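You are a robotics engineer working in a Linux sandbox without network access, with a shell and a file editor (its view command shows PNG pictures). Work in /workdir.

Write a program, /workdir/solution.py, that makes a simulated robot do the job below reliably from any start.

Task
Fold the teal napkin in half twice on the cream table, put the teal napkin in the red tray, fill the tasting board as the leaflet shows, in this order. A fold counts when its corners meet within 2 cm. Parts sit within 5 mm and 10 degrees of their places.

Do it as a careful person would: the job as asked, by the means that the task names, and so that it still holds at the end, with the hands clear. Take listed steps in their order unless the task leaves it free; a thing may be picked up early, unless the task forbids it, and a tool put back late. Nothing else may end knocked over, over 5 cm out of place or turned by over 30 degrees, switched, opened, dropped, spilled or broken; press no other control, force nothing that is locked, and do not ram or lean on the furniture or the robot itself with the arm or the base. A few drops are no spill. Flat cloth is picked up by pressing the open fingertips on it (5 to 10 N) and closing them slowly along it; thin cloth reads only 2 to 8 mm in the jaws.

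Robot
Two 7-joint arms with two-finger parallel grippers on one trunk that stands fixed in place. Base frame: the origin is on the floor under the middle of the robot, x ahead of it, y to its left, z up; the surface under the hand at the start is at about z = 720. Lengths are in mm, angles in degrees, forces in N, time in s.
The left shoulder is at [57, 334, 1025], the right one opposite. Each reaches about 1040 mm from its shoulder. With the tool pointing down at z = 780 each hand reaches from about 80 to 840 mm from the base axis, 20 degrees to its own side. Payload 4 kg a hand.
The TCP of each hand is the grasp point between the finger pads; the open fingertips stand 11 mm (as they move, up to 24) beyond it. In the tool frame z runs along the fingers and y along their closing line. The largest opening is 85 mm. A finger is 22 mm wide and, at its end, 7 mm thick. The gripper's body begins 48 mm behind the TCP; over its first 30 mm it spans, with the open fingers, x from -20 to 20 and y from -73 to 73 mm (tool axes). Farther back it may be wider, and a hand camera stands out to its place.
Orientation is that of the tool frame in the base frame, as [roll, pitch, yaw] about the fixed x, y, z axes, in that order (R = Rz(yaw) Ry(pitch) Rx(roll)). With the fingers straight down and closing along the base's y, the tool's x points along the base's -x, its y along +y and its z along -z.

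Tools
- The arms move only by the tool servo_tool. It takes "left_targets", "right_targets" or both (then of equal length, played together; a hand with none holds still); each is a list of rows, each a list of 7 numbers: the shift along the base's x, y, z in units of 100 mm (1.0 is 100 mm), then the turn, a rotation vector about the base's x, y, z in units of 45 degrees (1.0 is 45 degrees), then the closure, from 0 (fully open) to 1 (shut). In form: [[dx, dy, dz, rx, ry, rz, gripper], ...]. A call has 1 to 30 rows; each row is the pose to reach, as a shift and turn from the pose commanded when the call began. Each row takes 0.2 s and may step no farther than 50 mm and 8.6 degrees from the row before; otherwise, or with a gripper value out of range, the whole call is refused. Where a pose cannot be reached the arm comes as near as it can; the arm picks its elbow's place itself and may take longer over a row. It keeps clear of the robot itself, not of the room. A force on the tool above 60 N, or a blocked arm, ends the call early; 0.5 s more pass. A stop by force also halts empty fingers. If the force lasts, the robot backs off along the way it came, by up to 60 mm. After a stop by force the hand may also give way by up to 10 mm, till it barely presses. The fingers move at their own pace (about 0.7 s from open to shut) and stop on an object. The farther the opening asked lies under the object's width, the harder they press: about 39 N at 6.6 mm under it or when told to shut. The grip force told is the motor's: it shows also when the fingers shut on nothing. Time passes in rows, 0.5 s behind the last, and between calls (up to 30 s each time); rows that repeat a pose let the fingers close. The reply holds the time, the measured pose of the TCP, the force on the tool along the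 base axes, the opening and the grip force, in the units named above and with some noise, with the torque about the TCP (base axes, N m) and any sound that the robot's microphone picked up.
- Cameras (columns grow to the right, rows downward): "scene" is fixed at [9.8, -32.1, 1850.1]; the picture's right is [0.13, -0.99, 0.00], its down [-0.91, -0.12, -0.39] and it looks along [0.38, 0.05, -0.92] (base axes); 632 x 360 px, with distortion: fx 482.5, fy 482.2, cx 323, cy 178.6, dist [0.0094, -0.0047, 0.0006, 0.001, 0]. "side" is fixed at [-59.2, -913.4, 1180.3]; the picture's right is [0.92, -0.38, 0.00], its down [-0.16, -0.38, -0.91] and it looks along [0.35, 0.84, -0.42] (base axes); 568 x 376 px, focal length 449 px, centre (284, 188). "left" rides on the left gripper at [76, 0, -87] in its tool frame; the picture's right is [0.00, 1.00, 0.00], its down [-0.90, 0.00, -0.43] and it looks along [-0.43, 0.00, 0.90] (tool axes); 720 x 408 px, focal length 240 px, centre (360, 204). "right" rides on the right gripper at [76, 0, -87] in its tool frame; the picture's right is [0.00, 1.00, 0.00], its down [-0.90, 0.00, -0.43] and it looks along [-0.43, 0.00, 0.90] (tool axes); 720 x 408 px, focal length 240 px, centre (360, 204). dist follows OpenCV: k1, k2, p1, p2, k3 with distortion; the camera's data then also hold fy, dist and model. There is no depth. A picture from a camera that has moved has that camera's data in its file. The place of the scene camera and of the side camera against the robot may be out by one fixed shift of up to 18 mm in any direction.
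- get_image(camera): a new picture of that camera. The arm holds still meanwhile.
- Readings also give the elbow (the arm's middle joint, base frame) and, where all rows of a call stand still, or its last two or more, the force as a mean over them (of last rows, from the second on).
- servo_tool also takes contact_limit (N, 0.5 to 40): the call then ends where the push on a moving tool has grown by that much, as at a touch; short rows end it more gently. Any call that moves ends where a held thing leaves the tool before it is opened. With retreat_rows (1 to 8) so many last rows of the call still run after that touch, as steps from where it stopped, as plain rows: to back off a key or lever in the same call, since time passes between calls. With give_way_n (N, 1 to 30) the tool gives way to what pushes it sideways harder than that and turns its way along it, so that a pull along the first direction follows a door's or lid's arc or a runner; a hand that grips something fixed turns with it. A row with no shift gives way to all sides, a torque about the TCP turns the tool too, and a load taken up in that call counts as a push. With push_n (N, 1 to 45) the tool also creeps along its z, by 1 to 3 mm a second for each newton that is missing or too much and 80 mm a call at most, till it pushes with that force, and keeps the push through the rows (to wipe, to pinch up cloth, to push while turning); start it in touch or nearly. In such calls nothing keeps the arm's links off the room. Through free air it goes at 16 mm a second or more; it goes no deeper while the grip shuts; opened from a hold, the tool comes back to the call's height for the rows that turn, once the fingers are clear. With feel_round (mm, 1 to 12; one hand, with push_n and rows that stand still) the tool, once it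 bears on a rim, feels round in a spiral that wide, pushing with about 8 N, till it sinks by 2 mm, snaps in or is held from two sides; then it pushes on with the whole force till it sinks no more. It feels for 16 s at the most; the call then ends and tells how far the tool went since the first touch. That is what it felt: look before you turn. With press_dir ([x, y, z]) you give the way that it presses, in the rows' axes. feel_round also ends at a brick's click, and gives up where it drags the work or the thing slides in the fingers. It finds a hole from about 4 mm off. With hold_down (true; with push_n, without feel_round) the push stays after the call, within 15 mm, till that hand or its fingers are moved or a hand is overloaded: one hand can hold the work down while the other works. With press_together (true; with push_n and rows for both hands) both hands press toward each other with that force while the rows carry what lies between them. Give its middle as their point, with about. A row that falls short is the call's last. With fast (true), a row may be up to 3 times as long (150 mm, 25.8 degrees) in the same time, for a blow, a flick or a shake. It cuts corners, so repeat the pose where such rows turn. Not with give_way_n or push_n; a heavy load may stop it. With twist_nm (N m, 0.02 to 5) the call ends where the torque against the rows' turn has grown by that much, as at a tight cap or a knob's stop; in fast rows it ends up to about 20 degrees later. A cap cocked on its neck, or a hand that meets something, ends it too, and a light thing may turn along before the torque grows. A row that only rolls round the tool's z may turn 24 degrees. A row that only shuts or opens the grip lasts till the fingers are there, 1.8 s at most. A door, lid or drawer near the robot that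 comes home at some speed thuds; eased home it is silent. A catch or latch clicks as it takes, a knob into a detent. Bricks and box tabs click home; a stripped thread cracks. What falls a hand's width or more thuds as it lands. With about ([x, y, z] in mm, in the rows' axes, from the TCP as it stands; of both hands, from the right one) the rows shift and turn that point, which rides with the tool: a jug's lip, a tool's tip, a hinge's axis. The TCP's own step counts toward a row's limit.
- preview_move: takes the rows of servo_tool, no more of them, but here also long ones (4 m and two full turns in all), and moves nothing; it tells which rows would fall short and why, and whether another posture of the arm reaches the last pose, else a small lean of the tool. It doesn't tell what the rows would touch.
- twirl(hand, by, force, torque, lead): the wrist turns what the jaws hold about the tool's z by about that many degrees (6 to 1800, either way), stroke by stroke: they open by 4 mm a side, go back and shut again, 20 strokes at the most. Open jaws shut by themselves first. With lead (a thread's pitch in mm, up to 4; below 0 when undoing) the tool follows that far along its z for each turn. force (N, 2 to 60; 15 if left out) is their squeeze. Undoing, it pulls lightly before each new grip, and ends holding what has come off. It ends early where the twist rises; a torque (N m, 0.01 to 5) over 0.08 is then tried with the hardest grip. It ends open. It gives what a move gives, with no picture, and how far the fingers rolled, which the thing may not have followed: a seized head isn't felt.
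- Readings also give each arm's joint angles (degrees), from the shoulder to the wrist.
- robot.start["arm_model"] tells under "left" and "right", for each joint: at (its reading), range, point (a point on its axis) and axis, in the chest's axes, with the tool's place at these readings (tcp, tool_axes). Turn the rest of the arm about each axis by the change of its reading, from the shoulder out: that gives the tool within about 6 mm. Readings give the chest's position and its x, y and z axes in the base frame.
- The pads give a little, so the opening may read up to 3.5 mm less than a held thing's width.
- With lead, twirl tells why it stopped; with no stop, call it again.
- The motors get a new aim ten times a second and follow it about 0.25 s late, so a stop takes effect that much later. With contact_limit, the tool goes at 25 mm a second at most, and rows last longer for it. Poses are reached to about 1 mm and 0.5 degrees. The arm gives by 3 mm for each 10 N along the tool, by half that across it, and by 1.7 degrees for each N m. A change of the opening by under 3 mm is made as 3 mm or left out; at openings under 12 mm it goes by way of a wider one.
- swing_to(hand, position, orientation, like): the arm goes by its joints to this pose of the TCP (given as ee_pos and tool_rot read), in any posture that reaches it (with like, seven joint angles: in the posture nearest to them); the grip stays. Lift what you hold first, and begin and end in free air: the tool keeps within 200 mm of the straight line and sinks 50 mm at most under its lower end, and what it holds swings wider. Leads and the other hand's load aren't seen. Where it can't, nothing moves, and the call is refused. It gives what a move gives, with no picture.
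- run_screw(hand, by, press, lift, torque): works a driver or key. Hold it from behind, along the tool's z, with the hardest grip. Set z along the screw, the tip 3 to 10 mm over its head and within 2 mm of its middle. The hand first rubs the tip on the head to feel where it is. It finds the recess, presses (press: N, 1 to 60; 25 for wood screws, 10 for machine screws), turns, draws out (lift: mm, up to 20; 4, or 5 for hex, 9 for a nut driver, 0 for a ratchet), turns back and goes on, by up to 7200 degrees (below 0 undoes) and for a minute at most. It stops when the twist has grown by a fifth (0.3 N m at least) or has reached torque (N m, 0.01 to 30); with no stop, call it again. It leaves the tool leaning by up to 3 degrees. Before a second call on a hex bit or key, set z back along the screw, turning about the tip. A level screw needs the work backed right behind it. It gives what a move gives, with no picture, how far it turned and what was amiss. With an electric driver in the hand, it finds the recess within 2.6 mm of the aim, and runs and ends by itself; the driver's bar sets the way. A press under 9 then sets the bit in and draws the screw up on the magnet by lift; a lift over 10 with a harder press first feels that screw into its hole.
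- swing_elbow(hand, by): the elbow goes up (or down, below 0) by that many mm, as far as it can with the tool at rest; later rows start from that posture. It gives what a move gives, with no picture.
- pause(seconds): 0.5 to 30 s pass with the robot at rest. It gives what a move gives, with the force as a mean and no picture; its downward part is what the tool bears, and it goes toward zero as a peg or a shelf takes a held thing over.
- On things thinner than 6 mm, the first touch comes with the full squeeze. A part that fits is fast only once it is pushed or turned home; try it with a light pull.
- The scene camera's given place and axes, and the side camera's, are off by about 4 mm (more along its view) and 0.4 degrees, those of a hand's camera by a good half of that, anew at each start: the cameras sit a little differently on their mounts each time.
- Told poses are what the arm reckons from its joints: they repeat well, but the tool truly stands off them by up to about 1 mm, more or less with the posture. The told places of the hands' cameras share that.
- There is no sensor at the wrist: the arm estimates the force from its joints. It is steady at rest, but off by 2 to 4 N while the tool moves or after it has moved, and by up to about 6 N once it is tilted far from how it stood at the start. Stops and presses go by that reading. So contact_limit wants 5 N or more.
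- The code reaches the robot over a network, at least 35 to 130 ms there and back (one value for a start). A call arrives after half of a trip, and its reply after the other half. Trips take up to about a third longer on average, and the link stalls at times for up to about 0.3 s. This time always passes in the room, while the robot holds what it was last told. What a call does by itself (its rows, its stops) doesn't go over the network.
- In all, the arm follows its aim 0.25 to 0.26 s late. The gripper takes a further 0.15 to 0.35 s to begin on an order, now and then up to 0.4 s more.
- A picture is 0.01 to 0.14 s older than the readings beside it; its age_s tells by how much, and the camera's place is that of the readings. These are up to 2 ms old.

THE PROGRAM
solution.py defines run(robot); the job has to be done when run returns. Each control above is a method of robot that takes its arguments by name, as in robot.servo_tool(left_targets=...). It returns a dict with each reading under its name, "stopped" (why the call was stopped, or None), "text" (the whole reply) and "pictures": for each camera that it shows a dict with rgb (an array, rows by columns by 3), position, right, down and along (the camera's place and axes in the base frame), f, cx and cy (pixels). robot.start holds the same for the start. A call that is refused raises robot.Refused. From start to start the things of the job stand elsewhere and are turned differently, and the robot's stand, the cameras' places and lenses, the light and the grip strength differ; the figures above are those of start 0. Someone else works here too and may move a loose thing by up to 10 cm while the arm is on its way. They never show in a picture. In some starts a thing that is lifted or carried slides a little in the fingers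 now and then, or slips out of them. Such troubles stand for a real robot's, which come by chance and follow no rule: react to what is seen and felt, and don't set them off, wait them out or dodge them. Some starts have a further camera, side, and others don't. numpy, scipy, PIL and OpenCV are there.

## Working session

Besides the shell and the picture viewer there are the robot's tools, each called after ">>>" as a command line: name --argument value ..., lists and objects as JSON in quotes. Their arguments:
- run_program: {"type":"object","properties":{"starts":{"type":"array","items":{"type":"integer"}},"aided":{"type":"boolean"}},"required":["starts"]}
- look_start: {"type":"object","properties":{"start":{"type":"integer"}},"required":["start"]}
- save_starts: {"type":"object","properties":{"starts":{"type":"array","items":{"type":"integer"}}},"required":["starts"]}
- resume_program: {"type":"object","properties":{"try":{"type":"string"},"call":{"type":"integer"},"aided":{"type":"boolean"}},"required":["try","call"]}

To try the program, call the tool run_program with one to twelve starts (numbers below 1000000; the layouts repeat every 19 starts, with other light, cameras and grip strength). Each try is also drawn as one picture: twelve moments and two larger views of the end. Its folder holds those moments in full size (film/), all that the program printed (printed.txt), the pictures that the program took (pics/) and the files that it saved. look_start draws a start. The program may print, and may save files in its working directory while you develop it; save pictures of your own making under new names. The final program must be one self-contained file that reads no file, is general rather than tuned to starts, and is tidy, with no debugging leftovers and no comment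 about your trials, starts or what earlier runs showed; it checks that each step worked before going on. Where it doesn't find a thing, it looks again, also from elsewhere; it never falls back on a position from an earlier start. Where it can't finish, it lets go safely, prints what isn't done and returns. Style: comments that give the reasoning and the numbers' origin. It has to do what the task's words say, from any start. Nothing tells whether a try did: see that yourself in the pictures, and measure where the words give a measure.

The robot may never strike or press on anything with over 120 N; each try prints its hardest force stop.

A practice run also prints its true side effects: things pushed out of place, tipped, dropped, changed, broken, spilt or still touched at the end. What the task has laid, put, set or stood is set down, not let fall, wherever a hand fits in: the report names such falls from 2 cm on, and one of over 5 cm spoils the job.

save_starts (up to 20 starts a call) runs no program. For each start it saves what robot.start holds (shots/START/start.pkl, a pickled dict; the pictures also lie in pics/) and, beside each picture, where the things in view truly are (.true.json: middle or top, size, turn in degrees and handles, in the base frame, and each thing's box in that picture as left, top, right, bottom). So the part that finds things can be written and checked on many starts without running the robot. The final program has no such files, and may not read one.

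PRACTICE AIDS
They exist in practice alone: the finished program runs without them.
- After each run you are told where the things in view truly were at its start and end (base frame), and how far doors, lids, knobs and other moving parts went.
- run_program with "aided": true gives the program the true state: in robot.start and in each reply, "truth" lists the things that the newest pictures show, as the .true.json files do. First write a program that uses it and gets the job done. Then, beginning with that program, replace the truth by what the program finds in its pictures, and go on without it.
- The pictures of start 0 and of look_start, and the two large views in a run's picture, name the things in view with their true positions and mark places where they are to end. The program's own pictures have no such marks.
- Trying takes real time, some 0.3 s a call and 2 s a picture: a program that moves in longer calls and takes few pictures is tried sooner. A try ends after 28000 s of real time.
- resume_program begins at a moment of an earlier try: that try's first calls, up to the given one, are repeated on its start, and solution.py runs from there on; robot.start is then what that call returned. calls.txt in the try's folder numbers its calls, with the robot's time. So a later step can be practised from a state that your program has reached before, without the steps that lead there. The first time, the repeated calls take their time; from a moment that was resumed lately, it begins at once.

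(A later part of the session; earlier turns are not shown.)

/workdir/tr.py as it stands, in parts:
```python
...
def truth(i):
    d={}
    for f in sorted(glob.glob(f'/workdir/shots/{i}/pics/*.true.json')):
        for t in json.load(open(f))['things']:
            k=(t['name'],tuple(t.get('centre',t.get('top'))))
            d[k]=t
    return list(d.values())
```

```bash
cd /workdir && cat src/d_outline.py
```

```text
# ------------------------------------------------------------------ napkin

SIDE = 310.0          # the napkin's edge
NEAREST = 215.0       # x of hands that hold it up: the robot's own stand ends at about 150
PINCH_FORCE = 8.0     # within the 5 to 10 N that pick cloth up
PINCH_OPENING = 46.0  # flat cloth needs this much room between the fingers to buckle into a ridge
HEM_DEPTH = 15.0      # pinch this far in from a hem: half a finger's width and 4 mm
FREE_CORNER = (33.0, PINCH_OPENING)   # depth along the bisector and opening at which both fingertips stand on cloth
HEAP_CORNER = (18.0, 34.0)            # the same for a corner of the heap, where other layers begin close behind it
LOOP = 22.0           # height of the loop in which the cloth lies at a fold


class Corner:
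    """A convex corner of an outline, with the direction and straight length of each of its two legs."""

    def __init__(self, p, legs, lengths):
        self.p, self.legs, self.lengths = p, legs, lengths
        self.inward = unit(legs[0] + legs[1])
        self.angle = float(np.degrees(np.arccos(np.clip(legs[0] @ legs[1], -1, 1))))

    def misses(self, xy):
        """By how many degrees the better leg misses a place."""
        way = unit(xy[:2] - self.p)
        return float(np.degrees(np.arccos(np.clip(max(leg @ way for leg in self.legs), -1, 1))))


class Outline:
    """The napkin as seen from above in one picture, taken as lying at height z."""

    def __init__(self, view, room, z=TABLE + 1):
        self.corners, self.points, self.area, self.whole = [], np.zeros((0, 2)), 0.0, False
        seen = view.clear > 0
        if "rack" in room.things:   # the spoons are teal too, and so are their pictures on the leaflet
            seen &= ~view.covered_by(room.things["rack"]) & ~view.covered_by(room.things["leaflet"], slanted=True)
        # Traced at three times the picture's size, the edge is good to a fraction of a pixel.
        teal = np.where(seen, view.teal - 0.15 * (view.logs[..., 1] < np.log(55)), 0)   # black is noisy
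        large = cv2.resize(teal.astype(np.float32), None, fx=3, fy=3, interpolation=cv2.INTER_LINEAR)
        mask = cv2.morphologyEx((large > 0.24).astype(np.uint8), cv2.MORPH_OPEN, np.ones((5, 5)))
        mask = cv2.morphologyEx(mask, cv2.MORPH_CLOSE, np.ones((5, 5)))
        contour = max(cv2.findContours(mask, cv2.RETR_EXTERNAL, cv2.CHAIN_APPROX_NONE)[0], key=cv2.contourArea, default=None)
        if contour is None or cv2.contourArea(contour) < 9 * 250:
            return
        pixels = (contour[:, 0] - 1) / 3
        places = ndimage.gaussian_filter1d(view.on_plane(pixels, z), 1.5, axis=0, mode="wrap")
        # At a spacing of 1 mm an index is a length.
        run = np.concatenate([[0], np.cumsum(np.linalg.norm(np.diff(places, axis=0), axis=1))])
        along = np.arange(0, min(run[-1], 4000))
        self.points = np.stack([np.interp(along, run, places[:, k]) for k in (0, 1)], 1)
        inside = ndimage.binary_erosion(seen, iterations=3)[tuple(np.round(pixels[:, ::-1]).astype(int).T)]
        self.real = np.interp(along, run, inside) > 0.99   # False where the view ends rather than the napkin
        moments = cv2.moments(self.points.astype(np.float32))
        self.area, self.whole = moments["m00"], bool(self.real.all())
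        self.centre = np.array([moments["m10"], moments["m01"]]) / self.area
        self._find_corners()

    def _find_corners(self, leg=20):
        points, count = self.points, len(self.points)
        back, ahead = np.roll(points, leg, 0) - points, np.roll(points, -leg, 0) - points
        winding = np.sign(np.sum(points[:, 0] * np.roll(points[:, 1], -1) - points[:, 1] * np.roll(points[:, 0], -1)))
        cross = winding * (ahead[:, 0] * back[:, 1] - ahead[:, 1] * back[:, 0])
        angle = np.degrees(np.arctan2(cross, np.sum(ahead * back, 1))) % 360
        lowest = ndimage.minimum_filter1d(angle + 1e-6 * np.arange(count), leg + 1, mode="wrap")
        for i in np.flatnonzero((angle < 140) & (angle + 1e-6 * np.arange(count) <= lowest)):
            if not self.real[np.arange(i - leg, i + leg) % count].all():
                continue
            lines, lengths = [], []
            for way in (1, -1):
                run = points[(i + way * np.arange(min(330, count // 2))) % count]
                length = 20
                while length + 5 < len(run) and self.line(run[4:length + 5])[2] < 1.8 + length / 70:
                    length += 5
                lines.append(self.line(run[4:min(length, 45)]))
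                lengths.append(norm(run[min(length, len(run) - 1)] - run[0]))
            (p, u, _), (q, v, _) = lines
            crossing = p + u * ((q - p) @ perp(v)) / (u @ perp(v)) if abs(u @ perp(v)) > 0.2 else points[i]
            self.corners.append(Corner(crossing if norm(crossing - points[i]) < 8 else points[i], (u, v), lengths))

    @staticmethod
    def line(run):
        """Middle, direction and largest deviation of the line through a run of points."""
        middle = run.mean(0)
        way = np.linalg.svd(run - middle, full_matrices=False)[2][0]
        way = way * np.sign(way @ (run[-1] - run[0]))
        return middle, way, float(np.abs((run - middle) @ perp(way)).max())

    def corner_near(self, xy, within):
        near = [c for c in self.corners if norm(c.p - xy) < within]
        return min(near, key=lambda c: norm(c.p - xy) + 0.2 * abs(c.angle - 90), default=None)

    def rectangle(self):
        """The smallest rectangle round the outline."""
        centre, size, yaw = cv2.minAreaRect(self.points.astype(np.float32))
        return Box(centre, yaw, size, 0)

    def square(self, yaw):
        """If the napkin lies flat, its corners: near right, far right, far left, near left as seen along `yaw`."""
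        box = self.rectangle()
        box = Box(box.centre, yaw + wrap(box.yaw - yaw, 90), (SIDE, SIDE), 0)
        corners = [self.corner_near(p, 32) for p in box.corners()]
        if None in corners or not self.whole or self.area < 0.87 * SIDE ** 2:
            return None
        sides = [norm(a.p - b.p) for a, b in zip(corners, corners[1:] + corners[:1])]
        return corners if min(sides) > SIDE - 30 and max(c.angle for c in corners) < 115 else None

    def edge_towards(self, inside, way):
        """Where the ray from a place inside the outline leaves it."""
        offsets = self.points - inside
        on_ray = offsets[(np.abs(offsets @ perp(way)) < 6) & (offsets @ way > 0)]
        return inside + way * np.median(on_ray @ way)
```

```bash
cd /workdir && cat src/e_cloth.py
```

```text
class Cloth:
    """Looks at the napkin, pinches it, and trails it over the table."""

    def __init__(self, job):
        self.job, self.arms, self.room = job, job.arms, job.room
        self.centre = None   # where the napkin was last seen or laid
        self.body = {}       # for each grip: the bearing in which the cloth leaves it, less the hand's yaw
        self.grip = {}       # for each grip on a corner: its depth and opening

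    def outline(self, hand, z=TABLE + 1):
        return Outline(self.arms.picture(hand), self.room, z)

    def look(self, height=480.0, yaw=-90.0, z=TABLE + 1):
        """The whole outline, from the right hand's camera."""
        self.job.park("left")
        for attempt in range(4):
            self.job.travel("right", self.job.camera_over("right", self.centre, height + 50 * attempt, yaw))
            outline = self.outline("right", z)
            if outline.area:
                moved, self.centre = norm(outline.centre - self.centre), outline.centre
                if outline.whole and (moved < 60 or attempt):
                    break
        if not outline.area:
            raise GiveUp("the napkin is not to be seen")
        dbg.cloth('look', outline)  #D
        return outline

    def pinch_pose(self, hand, xy, ridge, opening=PINCH_OPENING, turn=0.0):
        """The hand's pose for a ridge at xy along the bearing `ridge`, with room to turn by `turn` afterwards.

        It leans, about the closing line, only where it could not reach or would come too near to something.
        """
        options = []
        for half in (0, 180):
            yaw = self.arms.allowed_yaw(hand, xy, ridge + half)
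            strain = max(abs(yaw + t - self.arms.middle_yaw(hand, xy)) for t in (0, turn))
            for lean in range(-36, 37, 3):
                pose = Pose(at(xy, TABLE + 11 * np.sin(np.radians(abs(lean)))), yaw, lean * heading(yaw), opening)
                pose.p -= tip_reach(opening) * pose.axes[:, 2]
                if self.arms.reaches(hand, pose) and self.job.gap(hand, pose) > 2:
                    cost = max(strain - 120, 0) + 3 * max(12 - self.job.gap(hand, pose), 0) + abs(lean)
                    options.append((cost + 0.03 * abs(yaw - self.arms.yaw[hand]), pose))
        if not options:
            raise Setback("no hand can get at the napkin there")
        return min(options, key=lambda option: option[0])[1]

    def touch(self, hand, pose):
        """Sets the fingertips down on the cloth; gives the pose in which they bear on it."""
        self.job.go({hand: pose.shifted(9 * UP)}, step=30)
        self.arms.move({hand: pose.shifted(-8 * UP)}, step=4, contact_limit=5)
        return self.arms.pose(hand)

    def press(self, hand, poses):
        self.arms.play({hand: poses}, push_n=PINCH_FORCE, press_dir=[0, 0, -1])

    def pinch(self, hand, pose, body):
        """Presses the open fingertips on the cloth and shuts them slowly along it; tells whether they hold a ridge."""
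        now = self.touch(hand, pose)
        self.press(hand, [now.but(opening=pose.opening * part) for part in (1, 0.85, 0.7, 0.5, 0.3, 0.15, 0, 0)])
        self.job.go({hand: self.arms.pose(hand).shifted(6 * UP)}, step=3)
        self.body[hand] = body - pose.yaw
        dbg.log('  pinch', hand, now.p, round(now.yaw), now.lean.round(), 'op', pose.opening, 'w', self.arms.width(hand), self.arms.squeeze(hand))  #D
        if self.arms.width(hand) > 1.05:   # two layers read 1.5 to 2 mm; less is only a fringe
            return True
        self.job.go({hand: [self.arms.pose(hand).but(opening=pose.opening), pose.shifted(40 * UP)]}, step=15)
        return False

    def pinch_at(self, hand, pose, body):
        """Pinches at a place on a hem, a little deeper in and wider each time that it fails."""
        for attempt in range(3):
            if self.pinch(hand, pose.shifted(at(3 * attempt * heading(body), 0)).but(opening=pose.opening + 5 * attempt), body):
                return
        raise Setback("the fingers shut on no cloth")

    def take_corner(self, hand, corner, grip=FREE_CORNER, turn=0.0):
        """Finds a corner again from close by and pinches a ridge along its bisector, which leaves no crease in a hem."""
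        for depth, opening in (grip, FREE_CORNER, np.add(FREE_CORNER, (6, 10))):
            pose = self.pinch_pose(hand, corner.p + depth * corner.inward, bearing(corner.inward), opening, turn)
            self.job.travel(hand, pose.shifted(100 * UP))
            corner = self.outline(hand).corner_near(corner.p, 30)
            if corner is None:
                raise Setback("the napkin's corner is no longer where it was")
            body, self.grip[hand] = bearing(corner.inward), (depth, opening)
            if self.pinch(hand, self.pinch_pose(hand, corner.p + depth * corner.inward, body, opening, turn), body):
                return
        raise Setback("the fingers shut on no cloth")

    def iron(self, hand, pose, opening=PINCH_OPENING + 14):
        """A pinch in reverse: opening under pressure, the fingertips draw a ridge or a crease flat."""
        now = self.touch(hand, pose.but(opening=0.0))
        self.press(hand, [now.but(opening=opening * part) for part in (0, 0.2, 0.4, 0.6, 0.8, 1, 1, 1)])
        now = self.arms.pose(hand)
        self.job.go({hand: [now.shifted(10 * UP), now.shifted(50 * UP)]}, step=14)

    def holds(self, hand):
        """Empty jaws shut to nothing."""
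        return self.arms.opening[hand] < 1 and self.arms.width(hand) > 0.45

    def tips(self, hand):
        pose = self.arms.pose(hand)
        return pose.p + TIP * pose.axes[:, 2]

    def carry(self, ways, **options):
        stopped = self.arms.move(ways, **options)
        if stopped or not all(self.holds(hand) for hand in ways):
            raise Setback(stopped or "the napkin slipped from the fingers")

    def held_at(self, hand, point, body):
        """The pose with the fingertips at `point` and the cloth leaving them along the bearing `body`."""
        middle = self.arms.middle_yaw(hand, point)
        yaw = np.clip(self.arms.allowed_yaw(hand, point, body - self.body[hand]), middle - 155, middle + 155)
        return self.job.fingertips_at(hand, point, yaw, 0.0)

    def trail(self, ends, way, length, ramp=100.0, floor=TABLE):
        """Lifts the napkin until its `length` hangs free, then lays it down behind hands that go along `way`.

        `ends` holds each hand's last pose. The hem first brushes the table over a shallow ramp, which turns it
        backwards; then the hands sink a little less than they advance, which keeps the cloth taut.
        """
        arms, hands = self.arms, list(ends)
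        last = {hand: pose.p + TIP * pose.axes[:, 2] for hand, pose in ends.items()}
        low = min(point[2] for point in last.values()) - floor
        run = 15 + 1.1 * (length - 46 - low)
        if way[0] > 0.5:
            ramp = np.clip((min(point[0] for point in last.values()) - NEAREST) / way[0] - run, 40, ramp)

        def pose(hand, point, like):
            return self.job.in_reach(hand, like.but(p=point - TIP * like.axes[:, 2]))

        def on_course(hand, back, height):
            return pose(hand, at(last[hand][:2] - back * way, max(floor + height, last[hand][2])), ends[hand])

        # Up over the cloth's own middle, so that it sweeps nothing; then across, two hands swinging round each other.
        now = {hand: self.tips(hand) for hand in hands}
        first = {hand: last[hand][:2] - (run + ramp) * way for hand in hands}
        here, there = (np.mean([points[hand][:2] for hand in hands], axis=0) for points in (now, first))
        over, top = (here + self.centre) / 2, floor + length + 30
        ways = {}
        for hand in hands:
            start, arm, final = arms.pose(hand), now[hand][:2] - here, first[hand] - there
            ways[hand] = [start.shifted(25 * UP), pose(hand, at(over + arm, max(top, now[hand][2] + 25)), start)]
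            for t in (1 / 3, 2 / 3, 1):
                side = heading(bearing(arm) + t * wrap(bearing(final) - bearing(arm))) * (norm(arm) + t * (norm(final) - norm(arm)))
                ways[hand].append(pose(hand, at(over + t * (there - over) + side, top), start.towards(ends[hand], t)))
        self.carry({hand: poses[:1] for hand, poses in ways.items()}, step=10)
        self.carry({hand: poses[1:] for hand, poses in ways.items()}, step=30, rest=4)
        dbg.truth('hang', 'scene')  #D
        course = [(run + ramp, length + 8), (run, length - 40), (15, low + 6), (0, low)]
        self.carry({hand: [on_course(hand, *point) for point in course] for hand in hands}, step=22)
        self.centre = np.mean([point[:2] for point in last.values()], axis=0) - way * length / 2

    def let_go(self, wipes):
        """Opens the fingers and wipes each pair away by its vector, which lays the ridge over instead of hooking it."""
        now = {hand: self.arms.pose(hand).but(opening=40.0) for hand in wipes}
        self.arms.move(now, rest=2)
        self.arms.move({hand: [pose.shifted(at(wipes[hand], 0)), pose.shifted(at(1.2 * wipes[hand], 70))]
                        for hand, pose in now.items()}, step=14)

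    def floor(self, xy):
        """The lowest height at which opening fingertips stay clear of what stands at xy."""
        return max([TABLE + 6] + [TABLE + box.height + 8 for box in self.room.solids() if box.distance(np.array(xy[:2])) < 40])

    def put_down(self, over):
        """Lays down whatever the hands still hold, by the place `over`, and lets go."""
        holding = [hand for hand in HANDS if self.holds(hand)]
        for hand in set(HANDS) - set(holding):
            if self.arms.opening[hand] < 30:
                self.let_go({hand: np.zeros(2)})
            self.job.park(hand)
        if holding:
            now = {hand: self.tips(hand) for hand in holding}
            shift = over - np.mean(list(now.values()), axis=0)[:2]
            ways = {}
            for hand, point in now.items():
                end, yaw = point[:2] + shift, self.arms.pose(hand).yaw
                ways[hand] = [self.job.fingertips_at(hand, p, yaw, 0.0)
                              for p in (point + 30 * UP, at(end, point[2] + 30), at(end, self.floor(end) + 25))]
            self.arms.move(ways, step=25)
            self.let_go({hand: np.zeros(2) for hand in holding})
            self.centre = over
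```

```bash
cd /workdir && cat src/f_napkin.py
```

```text
class Napkin(Cloth):
    """Spreads the napkin, folds it twice and lays it in the tray."""

    def __init__(self, job):
        super().__init__(job)
        self.spot = None    # the square of free table on which it is to lie flat
        self.tail = None    # where a corner lies that is known to be a true one
        self.tried = []     # places in the heap that were no good to start from

    def choose_spot(self):
        """Chooses the square nearest to the robot's middle that leaves room for the hands beside the board and rack.

        The tray and the tasters can be moved out of its way; it gives way to the tasters where that costs little.
        """
        x, rim = max(self.room.near_edge + SIDE / 2 + 20, 450.0), np.linspace(-1, 1, 15) * SIDE / 2

        def leftmost(without, room):
            for y in np.arange(-20.0, -400, -5):
                hem = np.stack([x + rim, np.full(len(rim), y + SIDE / 2)], 1)
                if all(self.room.gap(hem - [0, inside], without).min() > room for inside in (0, 70, 140)):
                    break
            return y

        y, generous = leftmost(FLAVOURS + ("tray",), 55), leftmost(("tray",), 55)
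        self.spot = Box((x, generous if generous > max(y - 70, -190) else y), 0, (SIDE, SIDE), 0)
        dbg.log('spot', self.spot.centre)  #D

    # ---- spreading

    def look_left(self, over, height=340.0):
        self.job.travel("left", self.job.camera_over("left", over, height, 180))
        return self.outline("left")

    def fan_out(self):
        """Trails the napkin from the right hand, so that the corner farthest from it lies free at the tail.

        Gives that corner if its hems lie open and it is the one across the diagonal; else lets go.
        """
        spot = self.spot
        for twist in (0, 60, -60):
            end = self.held_at("right", at(spot.place([-10, -350]), TABLE + 55), 90 + twist)
            self.trail({"right": end}, -spot.axes[1], np.sqrt(2) * SIDE - 15 - self.grip["right"][0], ramp=110)
            held, outline = self.tips("right"), self.look_left(spot.place([-10, -30]))
            dbg.cloth('fan', outline, held)  #D
            tail = max(outline.corners, key=lambda c: norm(c.p - held[:2]), default=None)
            if tail is None:
                raise Setback("the napkin did not trail out")
            if norm(at(tail.p, TABLE) - held) < 1.1 * SIDE:
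                break
            # A sharp tail is folded along its diagonal, with its two hems on each other.
            if 72 < tail.angle < 105 and max(tail.lengths) > 90:
                return tail
            self.job.park("left")
        self.let_go({"right": -30 * spot.axes[1]})
        self.tail = tail.p
        raise Setback("no hem lies open")

    def open_out(self, corner, grip):
        """Starts from one corner, finds a neighbour of it, and trails the napkin flat by the two.

        Stretched between a corner and a place on a far hem, the cloth falls into two flaps of unequal size; the
        larger one stands out beyond the smaller, with the neighbour as a single layer.
        """
        spot = self.spot
        self.take_corner("right", corner, grip)
        tail = self.fan_out()
        # The hem on the robot's side is the better one: the larger flap then comes to lie on top.
        k = max((0, 1), key=lambda k: min(tail.lengths[k], 130) - 15 * np.sign(tail.legs[k][0]))
        inward = perp(tail.legs[k]) * np.sign(perp(tail.legs[k]) @ tail.inward)
        along = min(tail.lengths[k] - 28, 125)
        pose = self.pinch_pose("left", tail.p + along * tail.legs[k] + HEM_DEPTH * inward, bearing(inward))
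        self.job.travel("left", pose.shifted(60 * UP))
        self.pinch_at("left", pose, bearing(inward))

        # The cloth between the two grips, less what the fingers cover and gather.
        inset = self.grip["right"][0] / np.sqrt(2)
        span = np.hypot(SIDE - along - PINCH_OPENING / 2 - inset, SIDE - HEM_DEPTH - 11 - inset) - 8
        near = max(self.room.near_edge + 45, 270) - spot.centre[0]
        left, right = spot.place([near, 100]), spot.place([near, 100 - span])
        dbg.log('  hem', k, np.round(tail.lengths), 'span', round(span))  #D
        self.trail({"left": self.held_at("left", at(left, self.floor(left) + 12), -90 + wrap(bearing(inward) + 90) / 2),
                    "right": self.held_at("right", at(right, self.floor(right) + 25), 83)},
                   -spot.axes[0], 0.8 * SIDE, ramp=85)
        self.let_go({"left": -15 * spot.axes[0]})
        outline, held = self.look_left(spot.place([near + 170, -30])), self.tips("right")[:2]
        dbg.cloth('tent', outline, self.tips("right"))  #D
        found = [c for c in outline.corners if 0.75 * SIDE < norm(c.p - held) < 1.07 * SIDE and abs(c.angle - 88) < 22
                 and spot.local(c.p)[0] > near + 130]
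        if not found:
            raise Setback("no second corner shows")
        neighbour = min(found, key=lambda c: abs(c.angle - 90) + c.misses(held) - 0.5 * c.p[0])
        self.take_corner("left", neighbour, turn=90 - bearing(neighbour.p - held))
        self.lay_flat(1)

    def lay_flat(self, sign):
        """Trails the napkin onto the spot by the two corners that the hands hold: away from the robot if sign is 1."""
        ends = {}
        for hand, side in zip(HANDS, (1, -1)):
            # Each ridge shortens the hem between the hands by about a sixth of the opening that gathered it.
            (depth, opening), outward = self.grip[hand], np.array([sign, side])
            end = self.spot.place(outward * (SIDE / 2 - depth / np.sqrt(2) - np.array([0, opening / 6])))
            ends[hand] = self.held_at(hand, at(end, TABLE + 10), bearing(-outward))
        self.trail(ends, sign * self.spot.axes[0], SIDE - 22, ramp=100 if sign > 0 else 70)
        dbg.truth('trailed', 'scene')  #D
        for hand, pose in ends.items():
            self.iron(hand, pose.shifted(-8 * UP))

    def neighbours(self, outline):
        """The two corners that are most surely the ends of one hem, the left hand's first; or None."""
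        pairs = []
        for a in outline.corners:
            for b in outline.corners:
                way = a.p - b.p
                faults = [abs(a.angle - 90), abs(b.angle - 90), a.misses(b.p), b.misses(a.p)]
                if way[1] > 0 and SIDE - 50 < norm(way) < SIDE + 18 and max(faults) < 25:
                    short = sum(max(60 - length, 0) for length in a.lengths + b.lengths)
                    cost = sum(faults) + abs(norm(way) - SIDE) + 0.3 * short + 0.5 * abs(bearing(way) - 90)
                    pairs.append((cost, a, b))
        return min(pairs, key=lambda pair: pair[0])[1:] if pairs and outline.area > 0.55 * SIDE ** 2 else None

    def first_corner(self, outline):
        """A true corner is sharp, has straight legs and stands far out of the heap."""
        def merit(c):
            again = any(norm(c.p - place) < 25 for place in self.tried)
            return min(*c.lengths, 40) + norm(c.p - outline.centre) - abs(c.angle - 75) + 0.4 * c.p[1] - 200 * again

        corner = max(outline.corners, key=merit, default=None)
        if corner is None:
            corner = Corner(outline.points[np.argmax(outline.points[:, 1])], (heading(-45), heading(-135)), (0, 0))
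        self.tried.append(corner.p)
        return corner

    def spread(self):
        """Works until the napkin lies flat; gives its corners."""
        for attempt in range(8):
            outline = self.look()
            if outline.square(0):
                return outline.square(0)
            dbg.limit()  #D
            pair = self.neighbours(outline)
            tail, self.tail = self.tail is not None and outline.corner_near(self.tail, 25), None
            try:
                if pair:
                    left, right = pair
                    turn = wrap(90 - bearing(left.p - right.p))
                    self.take_corner("right", right, turn=turn)
                    self.take_corner("left", left, turn=turn)
                    self.lay_flat(np.sign(perp(left.p - right.p) @ (outline.centre - left.p)))
                elif tail:
                    self.open_out(tail, FREE_CORNER if tail.angle > 72 else HEAP_CORNER)
                else:
                    self.open_out(self.first_corner(outline), HEAP_CORNER)
            except Setback as why:
                dbg.log('SETBACK', why)  #D
                self.put_down(self.spot.centre)
        raise GiveUp("the napkin would not lie flat")

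    def square_up(self, corners):
        """Irons creased corners and stretches the shorter diagonal; gives the corners as they lie then.

        Wrinkles along one diagonal shorten the other, and no folds can bring the corners of a rhombus together.
        """
        hands = ("right", "right", "left", "left")
        for hand, corner in zip(hands, corners):
            if corner.angle < 80:
                pose = self.pinch_pose(hand, corner.p + 30 * corner.inward, bearing(corner.inward))
                self.job.travel(hand, pose.but(opening=0.0).shifted(35 * UP))
                self.iron(hand, pose)
        (holder, near), (puller, far) = min([("right", corners[0].p), ("left", corners[2].p)], [("left", corners[3].p), ("right", corners[1].p)],
                                            key=lambda pair: norm(pair[0][1] - pair[1][1]))
        way, short = unit(far - near), np.sqrt(2) * SIDE - norm(far - near)
        if short > 8:
            for hand, place in ((holder, near + 45 * way), (puller, far - 45 * way)):
                pose = self.pinch_pose(hand, place, bearing(way), 30.0)
                self.job.travel(hand, pose.shifted(30 * UP))
                now = self.touch(hand, pose)
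                if hand == holder:
                    self.arms.play({hand: [now] * 2}, push_n=PINCH_FORCE, press_dir=[0, 0, -1], hold_down=True)
            pull = at((short + dbg.var('pull', 20)) * way, 0)
            self.press(puller, [now.shifted(pull * part) for part in (0, 0.25, 0.5, 0.75, 1, 1, 1)])
            dbg.truth('pulled', 'scene')  #D
            self.press(puller, [now.shifted(pull * part) for part in (0.8, 0.6, 0.5)])
            self.job.go({hand: self.arms.pose(hand).shifted(50 * UP) for hand in HANDS}, step=20)
        elif min(c.angle for c in corners) >= 80:
            return corners
        return self.look().square(0)

    # ---- folding

    def fold(self, grips, way, end, length):
        """Lifts the fold's line by `grips` so that both halves hang alike, and lays them down together.

        The fold comes to lie across `way` at the place `end`.
        """
        ends, middle = {}, (grips["left"].p + grips["right"].p) / 2
        across = unit((grips["left"].p - grips["right"].p)[:2])
        span, turn = norm(grips["left"].p - grips["right"].p) + 4, wrap(bearing(way) + 90 - bearing(across), 180)
        for hand, side in zip(HANDS, (1, -1)):
            pose, out = grips[hand], side * heading(bearing(across) + turn)
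            ends[hand] = pose.but(p=at(end + out * span / 2, middle[2] + LOOP), yaw=pose.yaw + turn, opening=0.0,
                                  lean=-out * norm(pose.lean) * (span < SIDE / 2))
        self.trail(ends, way, length)
        dbg.truth('down', 'scene')  #D
        self.let_go({hand: 45 * way for hand in HANDS})

    def first_fold(self, corners):
        # Of all lines, the one that halves the angle between the diagonals brings the corners closest together.
        points = np.array([c.p for c in corners])
        across, self.centre = unit(unit(points[2] - points[0]) + unit(points[3] - points[1])), points.mean(0)
        half, grips = (points[2] + points[3] - points[0] - points[1]) @ across / 4, {}
        for hand, side in (("right", -1), ("left", 1)):
            grips[hand] = self.pinch_pose(hand, self.centre + side * (half - HEM_DEPTH) * across, bearing(across))
            self.job.travel(hand, grips[hand].shifted(60 * UP))
            self.pinch_at(hand, grips[hand], bearing(-side * across))
        self.fold(grips, self.spot.axes[0], self.spot.place([50, 0]), SIDE / 2 - 18)

    def oblong(self, height=400.0, yaw=-90.0):
        """The rectangle round the folded napkin, its first axis the longer."""
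        outline = self.look(height, yaw, TABLE + 4)
        box = outline.rectangle()
        if box.size[0] < box.size[1]:
            box = Box(box.centre, box.yaw + 90, box.size[::-1], 0)
        return box, outline

    def crease(self, start, end):
        """Dabs a fold's loop flat between two places, so that it can no longer roll."""
        yaw, count = self.arms.allowed_yaw("right", (start + end) / 2, bearing(end - start) + 90, 180), round(norm(end - start) / 100)
        poses = [Pose(at(start + (end - start) * (i + 0.5) / count, TABLE + tip_reach(45) + 1), yaw, opening=45.0) for i in range(count)]
        self.job.travel("right", poses[0].shifted(30 * UP))
        for pose in poses:
            self.job.go({"right": [pose.shifted(30 * UP), pose.shifted(8 * UP), pose, pose, pose, pose.shifted(30 * UP)]})

    def slide(self, box, centre, turn):
        """Presses the wide-open fingertips on the folded napkin, which then slides and turns with them as a whole."""
        yaw = self.arms.allowed_yaw("right", box.centre, box.yaw + 90, 180, -130 - turn / 2)
        pose = Pose(at(box.centre, TABLE + tip_reach(FULL_OPEN) + 3), yaw)
        self.job.travel("right", pose.shifted(16 * UP))
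        now = self.touch("right", pose)
        self.arms.move({"right": now.but(p=at(centre, now.p[2]), yaw=now.yaw + turn)}, step=20, push_n=5, press_dir=[0, 0, -1])
        self.job.go({"right": self.arms.pose("right").shifted(60 * UP)})
        self.centre = centre

    def second_fold(self):
        box, outline = self.oblong(yaw=-180)
        if dbg.var('crease', 1):
            loop = box.centre + (box.size[1] / 2 - 9) * box.axes[1] * np.sign(box.axes[1][0])
            self.crease(loop - box.axes[0] * SIDE / 2, loop + box.axes[0] * SIDE / 2)
            dbg.truth('creased', 'scene')  #D
        # The hands can only work side by side, so the long way must lie along x; the first fold's loop goes to the left.
        centre = self.spot.place([np.clip(450 - self.spot.centre[0], self.room.near_edge + 175 - self.spot.centre[0], 0), 0])
        self.slide(box, centre, wrap(-box.yaw, 180) % 180)
        box, outline = self.oblong()
        way = heading(wrap(box.yaw, 180))
        across, grips = perp(way), {}
        for hand, side, depth in (("right", -1, HEM_DEPTH + 3), ("left", 1, HEM_DEPTH + 9)):
            # The hands are 11 cm apart: their cameras face outwards and they lean apart by 13 degrees.
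            place = outline.edge_towards(box.centre - 6 * way, side * across) - side * depth * across
            pose = Pose(at(place, TABLE + 2), bearing(way) + side * 270, -13 * side * across, PINCH_OPENING + 2)
            grips[hand] = pose.but(p=pose.p - TIP * pose.axes[:, 2])
            self.job.travel(hand, grips[hand].shifted(at(100 * side * across, 150)))
            self.job.go({hand: grips[hand].shifted(40 * UP)})
            self.pinch_at(hand, grips[hand], bearing(-side * across))
        self.fold(grips, way, box.centre + 70 * way, SIDE / 2 - 15)
        self.job.go({hand: self.arms.pose(hand).shifted(at(120 * side * across, 80)) for hand, side in zip(HANDS, (1, -1))})
```

```bash
cd /workdir && cat exp/common.py exp/e9.py exp/q.py; cat build.sh lg.sh tv.py; ls q runs | head -80
```

```text
import time,os,glob
class Limit(Exception): pass
class Dbg:
    a=None; cap=1e9
    def log(s,*a):
        with open('log.txt','a') as f: print(*a,file=f)
    V={}
    def var(s,k,d): return s.V.get(k,d)
    def limit(s):
        if s.a.reply['clock']>s.cap: raise Limit()
    def own(s):
        n=s.a.truth.get('teal napkin'); return n and np.array(n['own_corners'])
    def truth(s,tag,cam=None):
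        if not s.a.aided: 
            s.log(s.a.reply['clock'],tag); return
        if cam: s.a.picture(cam)
        o=s.own(); d=lambda i,j:round(norm(o[i]-o[j])); n=s.a.truth['teal napkin']
        s.log(s.a.reply['clock'],'#%d'%s.a.n,tag,o.astype(int).tolist(),'d',d(0,1),d(1,2),d(2,3),d(3,0),'x',d(0,2),d(1,3),'top',n['top_z'],'open',n['lies_open'])
    def cloth(s,tag,o,held=None):
        s.truth(tag)
        if o.area: s.log('    area %.2f'%(o.area/SIDE**2),o.whole,o.rectangle().size.round(),[(c.p.round().tolist(),round(c.angle),np.round(c.lengths).tolist())+(() if held is None else (round(norm(at(c.p,TABLE)-held)),)) for c in o.corners if c.angle<125])
dbg=Dbg(); log=dbg.log
class X(Arms):
    def __init__(s,robot):
        super().__init__(robot); s.truth={}; s.keep(robot.start); s.aided=bool(s.truth); dbg.a=s; s.n=0
    def keep(s,r):
        if r.get('truth'):
            s.all=r['truth']
            for t in r['truth']: s.truth[t['name']]=t
    def call(s,tool,**k):
        r=super().call(tool,**k); s.keep(r); s.n+=1
        if r['stopped'] and 'contact_limit' not in k: log('STOP',tool,r['stopped'])
        odd=[l[:170] for l in r['text'].split('\n') if 'short' in l or 'sound' in l or 'heard' in l]
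        if odd: log('TEXT',r['clock'],odd)
        return r
    def picture(s,c):
        r=s.robot.get_image(camera=c); s.keep(r); s.n+=1
        return View(r['pictures'][c], s.width(c) if c in HANDS else None)
    def thing(s,name): return s.truth.get(name)
    def st(s,h,tag=''):
        p=s.pose(h); log(f"{tag} t={s.reply['clock']} {h} p={p.p} yaw={p.yaw:.1f} lean={p.lean.round(1)} F={s.force(h)} w={s.width(h)} q={np.round(s.reply[h+'_joint angles']).tolist()}")
def home(a):
    r=a.call('swing_to',hand='left',position=[340,330,1050],orientation=[180,0,-90],like=[0,20,-10,90,5,70,80]); a.unwrap_yaw('left')
def start_no(): return int(os.getcwd().split('start')[-1])
def true_room(T):
    room=Room(); tb=T['cream table']['top']; room.near_edge=tb[0]-305
    pos=lambda n:T[n].get('centre',T[n].get('top'))
    room.things['tray']=Box(pos('red tray'),T['red tray']['yaw'],(210,210),20,10)
    room.things['board']=Box((tb[0]-175,tb[1]+325),0,(96,245),20)
    if 'garnish rack' in T: room.things['rack']=Box(pos('garnish rack'),T['garnish rack']['yaw']+90,(50,275),95)
    else: room.things['rack']=Box(np.array(pos('table number')[:2])+120*heading(T['table number']['yaw']+180),T['table number']['yaw']+90,(50,275),95)
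    room.things['leaflet']=Box(pos('tasting leaflet') if 'tasting leaflet' in T else (tb[0]+194,tb[1]+390),0,(193,420),265)
    for n in('vanilla','strawberry','chocolate'):
        if n+' taster' in T: room.things[n]=Box(pos(n+' taster'),0,(0,0),60,25)
    return room
def best_yaw(a,job,name,p,opening):
    mid=a.middle_yaw('left',p)
    return max((min(job.room.hand_gap(job.leaning('left',p,0,y,opening),[name]),15)-0.02*abs(y-a.yaw['left']),y) for y in mid+np.arange(-130,131,10))
def aside(a,job,name,spot):
    room=job.room; a.picture('scene'); c=np.array(a.thing(name+' taster')['centre'][:2])
    g=np.stack(np.meshgrid(room.near_edge+np.arange(50,400,10),np.arange(100,480,10)),-1).reshape(-1,2).astype(float)
    score=np.minimum(room.gap(g,[name]),62)+np.minimum(spot.distance(g)-130,0)-0.01*np.linalg.norm(g-c,axis=1)+np.minimum(room.things['board'].centre[1]+200-g[:,1],0)
    d=g[np.argmax(score)]; g1,y=best_yaw(a,job,name,at(c,763),72); pose=job.leaning('left',at(c,763),0,y,72)
    job.travel('left',pose.shifted(70*UP)); job.travel('left',pose,without=[name],step=25)
    a.move({'left':pose.but(opening=45.5)},rest=3); w=a.width('left'),a.squeeze('left')
    y=best_yaw(a,job,name,at(d,763),64)[1] if not pose.lean.any() else y; end=Pose(at(d,768),y,pose.lean,45.5)
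    job.travel('left',end,below=45,load_radius=28,without=[name],step=30)
    s=a.move({'left':end.shifted(-8*UP)},step=3,contact_limit=5); z=a.pose('left').p[2]
    a.move({'left':a.pose('left').but(opening=66)},rest=2); a.move({'left':a.pose('left').shifted(70*UP)}); room.things[name].centre=d
    log('aside',name,c,d,w,z,a.reply['clock'])
def tray_aside(a,job,n,right_end):
    room=job.room; tray=room.things['tray']; work=Box(n.spot.centre,0,(SIDE,SIDE),0)
    sh=np.stack(np.meshgrid(np.arange(-150,151,10),np.arange(-350,1,10)),-1).reshape(-1,2).astype(float)
    rim=np.concatenate([tray.place(np.array([[t,s*115],[s*115,t]])) for t in np.linspace(-115,115,9) for s in (1,-1)])
    P=rim[None]+sh[:,None]; gap=work.distance(P).min(1); on=np.minimum(room.table_gap(P),P[...,1]-right_end).min(1)
    cost=np.linalg.norm(sh,axis=1)+10*np.maximum(45-gap,0)+30*np.maximum(min(on[np.argmin(np.linalg.norm(sh,axis=1))],10)-on,0)
    s=sh[np.argmin(cost)]
    if norm(s)<15: return
    opts=[]
    for k in range(4):
        out=heading(tray.yaw+90*k); p=tray.centre+112*out
        y=a.allowed_yaw('right',p,bearing(out)+90,180); pose=job.fingertips_at('right',at(p,TABLE+8),y,30.0,level=False)
        opts.append((norm(pose.lean)*3+max(190-norm(p-n.centre),0)+0.05*norm(p-a.SHOULDER['right'][:2])+100*(not a.reaches('right',pose.shifted(at(s,0)))),k,pose))
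    pose=min(opts)[2]; job.travel('right',pose.shifted(60*UP)); a.picture('right'); job.go({'right':pose},step=20)
    a.move({'right':pose.but(opening=0)},rest=3); log('rim',a.width('right'),a.squeeze('right'),a.force('right'),pose.lean)
    job.go({'right':pose.but(opening=0).shifted(at(s,0))},step=25); F=a.force('right')
    a.move({'right':a.pose('right').but(opening=30)},rest=2); job.go({'right':a.pose('right').shifted(70*UP)}); a.picture('right')
    t=a.thing('red tray'); log('tray',tray.centre,tray.yaw,s,F,t.get('top',t.get('centre')),t['yaw'],a.reply['clock']); tray.centre=tray.centre+s
def run(robot):
    a=X(robot); home(a); dbg.cap=190; k=start_no(); dbg.V=dict(crease=k//19%2)
    import sys; sys.path.insert(0,'/workdir'); import tr
    T={t['name']:t for t in tr.truth(k%19)}; T.update(a.truth)
    room=true_room(T); job=Job(a,room); n=Napkin(job)
    n.centre=np.array(T['teal napkin']['centre'][:2]); n.choose_spot()
    tray_aside(a,job,n,T['cream table']['top'][1]-645)
    for f in sorted(FLAVOURS,key=lambda f:-room.things[f].centre[1]):
        if n.spot.distance(room.things[f].centre)<78: job.park('right'); aside(a,job,f,n.spot)
    try:
        c=n.spread(); log('FLAT',a.reply['clock'],time.strftime('%M:%S'))
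        c=n.square_up(c)
        if c is None: raise GiveUp('not square')
        n.first_fold(c); n.second_fold(); n.oblong(300)
    except (GiveUp,Limit) as e: log('GIVEUP',repr(e))
    log('END',a.reply['clock'],time.strftime('%M:%S'))
def resume(robot,layout):
    a=X(robot)
    for h in HANDS:
        if a.width(h)<12: a.opening[h]=0.0
    import sys; sys.path.insert(0,'/workdir'); import tr
    T={t['name']:t for t in tr.truth(layout)}; a.picture('scene'); T.update(a.truth)
    room=true_room(T); job=Job(a,room); n=Napkin(job)
    n.centre=np.array(T['teal napkin']['centre'][:2]); n.choose_spot()
    return a,job,n
def own(a): return np.array(a.thing('teal napkin')['own_corners'])
def gaps(a,tag=''):
    o=own(a); d=lambda i,j:round(norm(o[i]-o[j]))
    log(a.reply['clock'],'#%d'%a.n,tag,o.astype(int).tolist(),'01 12 23 30 02 13:',d(0,1),d(1,2),d(2,3),d(3,0),d(0,2),d(1,3),'top',a.thing('teal napkin')['top_z'])
def touch(n,hand,pose):
    n.job.go({hand: pose.shifted(10 * UP)}, step=30)
    n.arms.move({hand: pose.shifted(-8 * UP)}, step=4, contact_limit=5)
    return n.arms.pose(hand)
def pin(n,hand,pose,force=7,rows=5):
    a=n.arms; now=touch(n,hand,pose)
    a.play({hand: [now.but(opening=pose.opening*o) for o in list(np.linspace(1,0,rows+1))+[0]]}, push_n=force, press_dir=[0,0,-1])
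    z=a.pose(hand).p[2]; F=a.force(hand)
    n.job.go({hand: a.pose(hand).shifted(8*UP)},step=3)
    log('  pin',hand,now.p.round(),round(now.yaw),'op',pose.opening,'F',force,'z',z,F,'w',a.width(hand),a.squeeze(hand))
def unpin(n,hand,pose,to,force=7):
    a=n.arms; now=touch(n,hand,pose.but(opening=0))
    a.play({hand: [now.but(opening=to*o) for o in (0,0,.2,.4,.6,.8,1,1,1)]}, push_n=force, press_dir=[0,0,-1])
    z=a.pose(hand).p[2]
    n.job.go({hand: [a.pose(hand).shifted(8*UP),a.pose(hand).shifted(45*UP)]},step=12)
    log('  unpin',hand,now.p.round(),'z',z)
def run(robot):
    f=sorted(glob.glob('/workdir/q/*.py'))[0]; src=open(f).read(); os.rename(f,'variant.txt'); log('VARIANT',f)
    g=globals(); g['robot']=robot; exec(src,g)
#!/bin/bash
cd /workdir; cat src/*.py > solution.py; for f in "$@"; do cat exp/$f.py >> solution.py; done; python3 -m py_compile solution.py; date
#!/bin/bash
grep -v '^TRUTH' runs/$1_start$2/log.txt | grep -E "${3:-.}" | sed -E 's/\.0\b//g; s/, /,/g; s/ +/ /g; s/([0-9]\.[0-9])[0-9]+/\1/g; s/ [0-9]{2}:[0-9]{2} / /; s/\. / /g; s/\.\]/]/g' | cut -c1-${W:-170}
"""top views of logged cloth pictures: tv.py RUN TAG[,TAG] starts..."""
import sys,re,glob,json,cv2,numpy as np,ld,mont,solution as S
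run,tags=sys.argv[1],sys.argv[2].split(','); ims=[]; first='-1' in sys.argv; px=1.6
for s in [x for x in sys.argv[3:] if x!='-1']:
    d=f'runs/{run}_start{s}'; calls=[l.split() for l in open(d+'/calls.txt')]
    pics=[f for f in sorted(glob.glob(d+'/pics/*.png'),key=lambda f:int(f.split('/')[-1].split('_')[0])) if '/000_' not in f]
    gi=[int(c[0]) for c in calls if c[-1]=='get_image']; off=len(gi)-len(pics)
    for l in open(d+'/log.txt'):
        m=re.match(r'([\d.]+) #(\d+) (\w+) (\[\[.*?\]\])',l)
        if not m or m[3] not in tags: continue
        t=float(m[1]); cand=[i for i,c in enumerate([c for c in calls if c[-1]=='get_image']) if float(c[1])<t+0.8]
        f=pics[cand[-1]-off]; v=ld.load(f); o=np.array(json.loads(m[4]),float); c=(o[:,:2].max(0)+o[:,:2].min(0))/2
        W,H=300,230; g=np.stack(np.meshgrid(c[1]+(W/2-np.arange(W))*px,c[0]+(H/2-np.arange(H))*px),-1)[...,::-1]
        im=v.sample(np.dstack([g,np.full((H,W),722.)]))[...,::-1].copy(); im=np.clip(im*1.25,0,255).astype(np.uint8)
        for i,p in enumerate(o):
            q=(int(W/2-(p[1]-c[1])/px),int(H/2-(p[0]-c[0])/px)); cv2.circle(im,q,2,(0,0,255),-1); cv2.putText(im,str(i),(q[0]+4,q[1]),0,0.4,(0,0,255),1)
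        cv2.putText(im,f'{s} {m[3]} #{m[2]}',(3,12),0,0.45,(0,0,0),1); ims.append(im)
        if first: break
mont.mont(ims,'view/m.png',5,300)
q:

runs:
002_start0
003_start12
003_start14
004_start12
004_start16
005_start0
006_start14
007_start14
008_start14
009_start12
009_start14
010_start12
010_start14
010_start16
010_start18
010_start2
010_start6
011_start1
011_start10
011_start12
011_start14
011_start15
011_start16
011_start18
011_start2
011_start6
011_start7
012_start10
012_start18
012_start2
012_start7
013_start12
014_start12
015_start12
016_start12
017_start12
018_start12
019_start12
020_start12
021_start12
022_start12
023_start0
023_start1
023_start10
023_start12
023_start14
023_start15
023_start16
023_start18
023_start2
023_start5
023_start6
023_start7
024_start0
024_start10
024_start12
024_start14
024_start16
024_start18
024_start2
024_start3
024_start5
024_start6
024_start7
024_start8
025_start5
026_start5
027_start0
027_start12
027_start16
027_start21
027_start24
027_start26
027_start29
027_start3
027_start33
027_start37
```

```bash
cd /workdir && cat tr.py ld.py mock.py m1.py | head -150; python3 -c "
import tr
for k in range(19):
    T={t['name']:t for t in tr.truth(k)}
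    tb=T['cream table']['top']; print(k, round(tb[0]-305), round(tb[1]), [round(x) for x in T['teal napkin']['centre'][:2]], [round(x) for x in T['red tray'].get('top',T['red tray'].get('centre'))[:2]], round(T['red tray']['yaw']))
print(T['teal napkin'])
"; ls runs/027_start0 runs/027_start0/film
```

```text
import json,glob
def truth(i):
    d={}
    for f in sorted(glob.glob(f'/workdir/shots/{i}/pics/*.true.json')):
        for t in json.load(open(f))['things']:
            k=(t['name'],tuple(t.get('centre',t.get('top'))))
            d[k]=t
    return list(d.values())
import json, cv2, numpy as np
import solution as S
def load(f,opening=None):
    f=f[:-4] if f.endswith('.png') else f
    c=json.load(open(f+'.json')); c['rgb']=cv2.imread(f+'.png')[...,::-1].copy()
    return S.View(c,opening)
"""Kinematic stand-in for the robot: catches exceptions, refused rows, unreachable poses and hand collisions."""
import sys,pickle,inspect,os,numpy as np,cv2
from scipy.spatial.transform import Rotation as R
import solution as S, tr
class Refused(Exception): pass
class Mock:
    Refused=Refused
    def __init__(s,k):
        s.start=pickle.load(open(f'/workdir/shots/{k}/start.pkl','rb')); s.start['truth']=tr.truth(k); s.r={k:v for k,v in s.start.items() if k!='pictures'}
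        s.r['text']=''; s.r['stopped']=None; s.poly=None; s.warn=set(); s.render=None
    def rot(s,h): return R.from_euler('xyz',s.r[h+'_tool_rot'],degrees=True)
    def put(s,h,p,q): s.r[h+'_ee_pos']=list(p); s.r[h+'_tool_rot']=list(q.as_euler('xyz',degrees=True))
    def swing_to(s,hand,position,orientation,like=None):
        s.put(hand,position,R.from_euler('xyz',orientation,degrees=True)); s.r[hand+'_joint angles']=like; return dict(s.r)
    def pause(s,seconds): s.r['clock']+=seconds; return dict(s.r)
    def where(s): return '<'.join(f.function for f in inspect.stack()[2:8] if f.function not in('call','play','move','go','carry','run','<module>','servo_tool'))
    def servo_tool(s,left_targets=None,right_targets=None,**o):
        T={h:t for h,t in(('left',left_targets),('right',right_targets)) if t}; base={h:(np.array(s.r[h+'_ee_pos']),s.rot(h)) for h in T}
        assert len({len(t) for t in T.values()})==1
        n=len(next(iter(T.values()))); assert 1<=n<=30
        for i in range(n):
            for h,t in T.items():
                p=base[h][0]+100*np.array(t[i][:3]); q=R.from_rotvec(45*np.array(t[i][3:6]),degrees=True)*base[h][1]
                k=3 if o.get('fast') else 1
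                if np.linalg.norm(p-s.r[h+'_ee_pos'])>50*k or np.degrees((q*s.rot(h).inv()).magnitude())>8.6*k: raise Refused(f'row {i} too long {h} {p} {s.r[h+"_ee_pos"]}')
                s.put(h,p,q); s.r[h+'_grip_width']=max(85*(1-t[i][6]),2); s.r[h+'_finger_force']=30*(t[i][6]>.95)
                d=np.linalg.norm(p-310*q.as_matrix()[:,2]-S.Arms.SHOULDER[h])
                if not 265<d<728: s.note(f'REACH {h} {d:.0f}')
            a=S.dbg.a
            if a is not None:
                P={}
                for h in S.HANDS:
                    old=a.reply; a.reply=s.r; P[h]=a.pose(h); P[h].opening=s.r[h+'_grip_width']; a.reply=old
                g=S.hands_gap(P['left'],P['right'])
                if g<12: s.note(f'HANDS {g:.0f}')
                if getattr(s,'room',None):
                    for h in T:
                        g=s.room.hand_gap(P[h])
                        if g<2: s.note(f'ROOM {h} {g:.0f}')
        if a is not None:
            for h in T:
                e=a.yaw[h]-a.middle_yaw(h,np.array(s.r[h+'_ee_pos']))
                if abs(e)>163: s.note(f'YAW {h} {e:.0f}')
        s.r['clock']=round(s.r['clock']+0.2*n+0.6,1); return dict(s.r)
    def note(s,t):
        w=s.where(); k=(t.rsplit(' ',1)[0],w)
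        if k not in s.warn: s.warn.add(k); print('   ',t,w)
    def get_image(s,camera):
        if camera not in S.HANDS: return {'pictures':{camera:s.start['pictures']['scene']}}
        A=s.rot(camera).as_matrix(); pic=dict(position=s.r[camera+'_ee_pos']+A@[76,0,-87],right=A@[0,1,0],down=A@[-.902,0,-.431],along=A@[-.431,0,.902],f=240,cx=360,cy=204,rgb=np.zeros((408,720,3),np.uint8)+np.uint8([200,190,160]))
        poly=s.render([f.function for f in inspect.stack()]) if s.render else None
        if poly is not None:
            v=S.View(pic); pts=np.concatenate([np.linspace(a,b,40) for a,b in zip(poly,np.roll(poly,-1,0))])
            cv2.fillPoly(pic['rgb'],[np.clip(v.pixels(np.c_[pts,np.full(len(pts),721)]),-3000,3000).astype(np.int32)],(30,125,125))
        return {'pictures':{camera:pic}}
import sys,os; sys.path.insert(0,'/workdir'); os.makedirs('/tmp/mk_start0',exist_ok=True); os.chdir('/tmp/mk_start0')
import numpy as np, solution as S, mock
for k in map(int,sys.argv[1:]):
    print('start',k); open('log.txt','w'); S.dbg.a=None; m=mock.Mock(k); st={}
    init=S.Napkin.__init__
    def ini(s,job,init=init): init(s,job); st['n']=s; m.room=job.room
    S.Napkin.__init__=ini
    def render(fs):
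        n=st.get('n')
        if n is None or n.spot is None: return None
        sp=n.spot
        if 'fan_out' in fs: st['p']=sp.place([[-10,-340],[60,-130],[70,-20],[-10,60],[-95,-25],[-80,-150]])
        elif 'open_out' in fs and 'look_left' in fs:
            h=n.tips('right')[:2]; st['p']=h+np.array([[0,0],[240,190],[50,430],[0,380]])@sp.axes; st['flat']=1
        elif 'take_corner' in fs: pass
        elif 'square_up' in fs: st['p']=sp.corners()
        elif 'spread' in fs:
            c=n.centre
            st['p']=sp.corners()+[[6,6],[0,0],[-6,-6],[0,0]] if st.get('flat') else st.get('p',c+np.array([[0,110],[60,20],[50,-70],[-60,-80],[-70,30]]))
        elif 'second_fold' in fs:
            st['k']=st.get('k',0)+1
            st['p']=S.Box(n.centre,sp.yaw,(146,315),0).corners() if not st.get('slid') else S.Box(n.centre,0,(315,146),0).corners()
        else: st['p']=S.Box(n.centre,0,(150,150),0).corners()
        return st['p']
    sl=S.Napkin.slide
    def slide(s,*a,sl=sl): sl(s,*a); st['slid']=1
    S.Napkin.slide=slide
    m.render=render
    S.run(m); S.Napkin.__init__=init; S.Napkin.slide=sl
    print('  ',[l.strip()[:90] for l in open('log.txt') if l.startswith(('spot','SETB','GIVE','END','FLAT'))])
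0 200 -100 [493, -136] [384, -403] -84
1 350 -150 [507, -193] [736, -493] -129
2 350 -50 [542, -59] [677, -361] -80
3 200 -100 [469, -175] [440, -415] -104
4 250 0 [445, -61] [434, -349] -116
5 250 -50 [542, -125] [421, -356] -77
6 250 0 [512, -33] [622, -353] -94
7 250 -50 [458, -115] [553, -381] -125
8 200 -100 [394, -148] [481, -381] -81
9 350 0 [564, -63] [573, -335] -121
10 350 -50 [588, -138] [741, -284] -93
11 300 -50 [522, -93] [601, -329] -79
12 200 0 [441, 6] [534, -298] -87
13 200 -100 [453, -124] [446, -395] -54
14 200 -100 [423, -102] [465, -477] -106
15 200 -100 [423, -144] [582, -417] -107
16 300 -100 [537, -74] [628, -392] -68
17 350 -150 [605, -165] [627, -420] -102
18 250 -50 [452, -34] [596, -350] -66
{'name': 'teal napkin', 'centre': [452.0, -34.0, 738.0], 'corners': [[386.0, -122.0, 721.0], [531.0, 9.0, 721.0], [484.0, 67.0, 721.0], [353.0, -26.0, 721.0]], 'top_z': 777.0, 'own_corners': [[484.0, 67.0, 721.0], [494.0, -44.0, 721.0], [479.0, -130.0, 721.0], [398.0, -29.0, 721.0]], 'lies_open': 0.23, 'box': [263, 188, 326, 229]}
runs/027_start0:
calls.txt
film
film.png
log.txt
pics
printed.txt
solution.py

runs/027_start0/film:
00_0s.png
01_29s.png
02_53s.png
03_80s.png
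04_110s.png
05_141s.png
06_184s.png
07_233s.png
08_264s.png
09_326s.png
10_385s.png
11_435s.png
```

View /workdir/start0/pics/000_side.png

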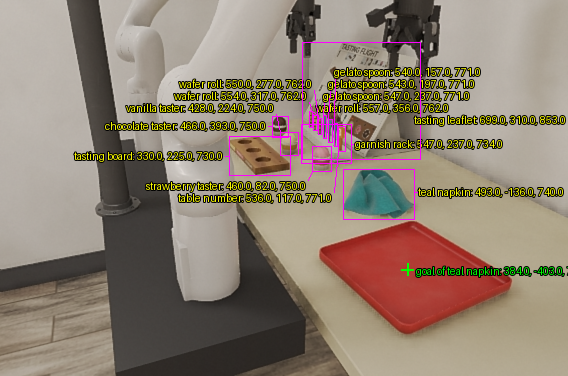

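```bash
cd /workdir && python3 tv.py 027 fan 0 21 3 24 6 26 8 29 12 33 16 37 -1 && cp view/m.png view/m1.png && python3 tv.py 027 tent 0 21 3 24 6 26 8 29 12 33 16 37 -1 && python3 -c "
import cv2,numpy as np
a=cv2.imread('view/m1.png');b=cv2.imread('view/m.png');cv2.imwrite('view/m2.png',np.vstack([a,b]))"
```

```text
(no output)
```

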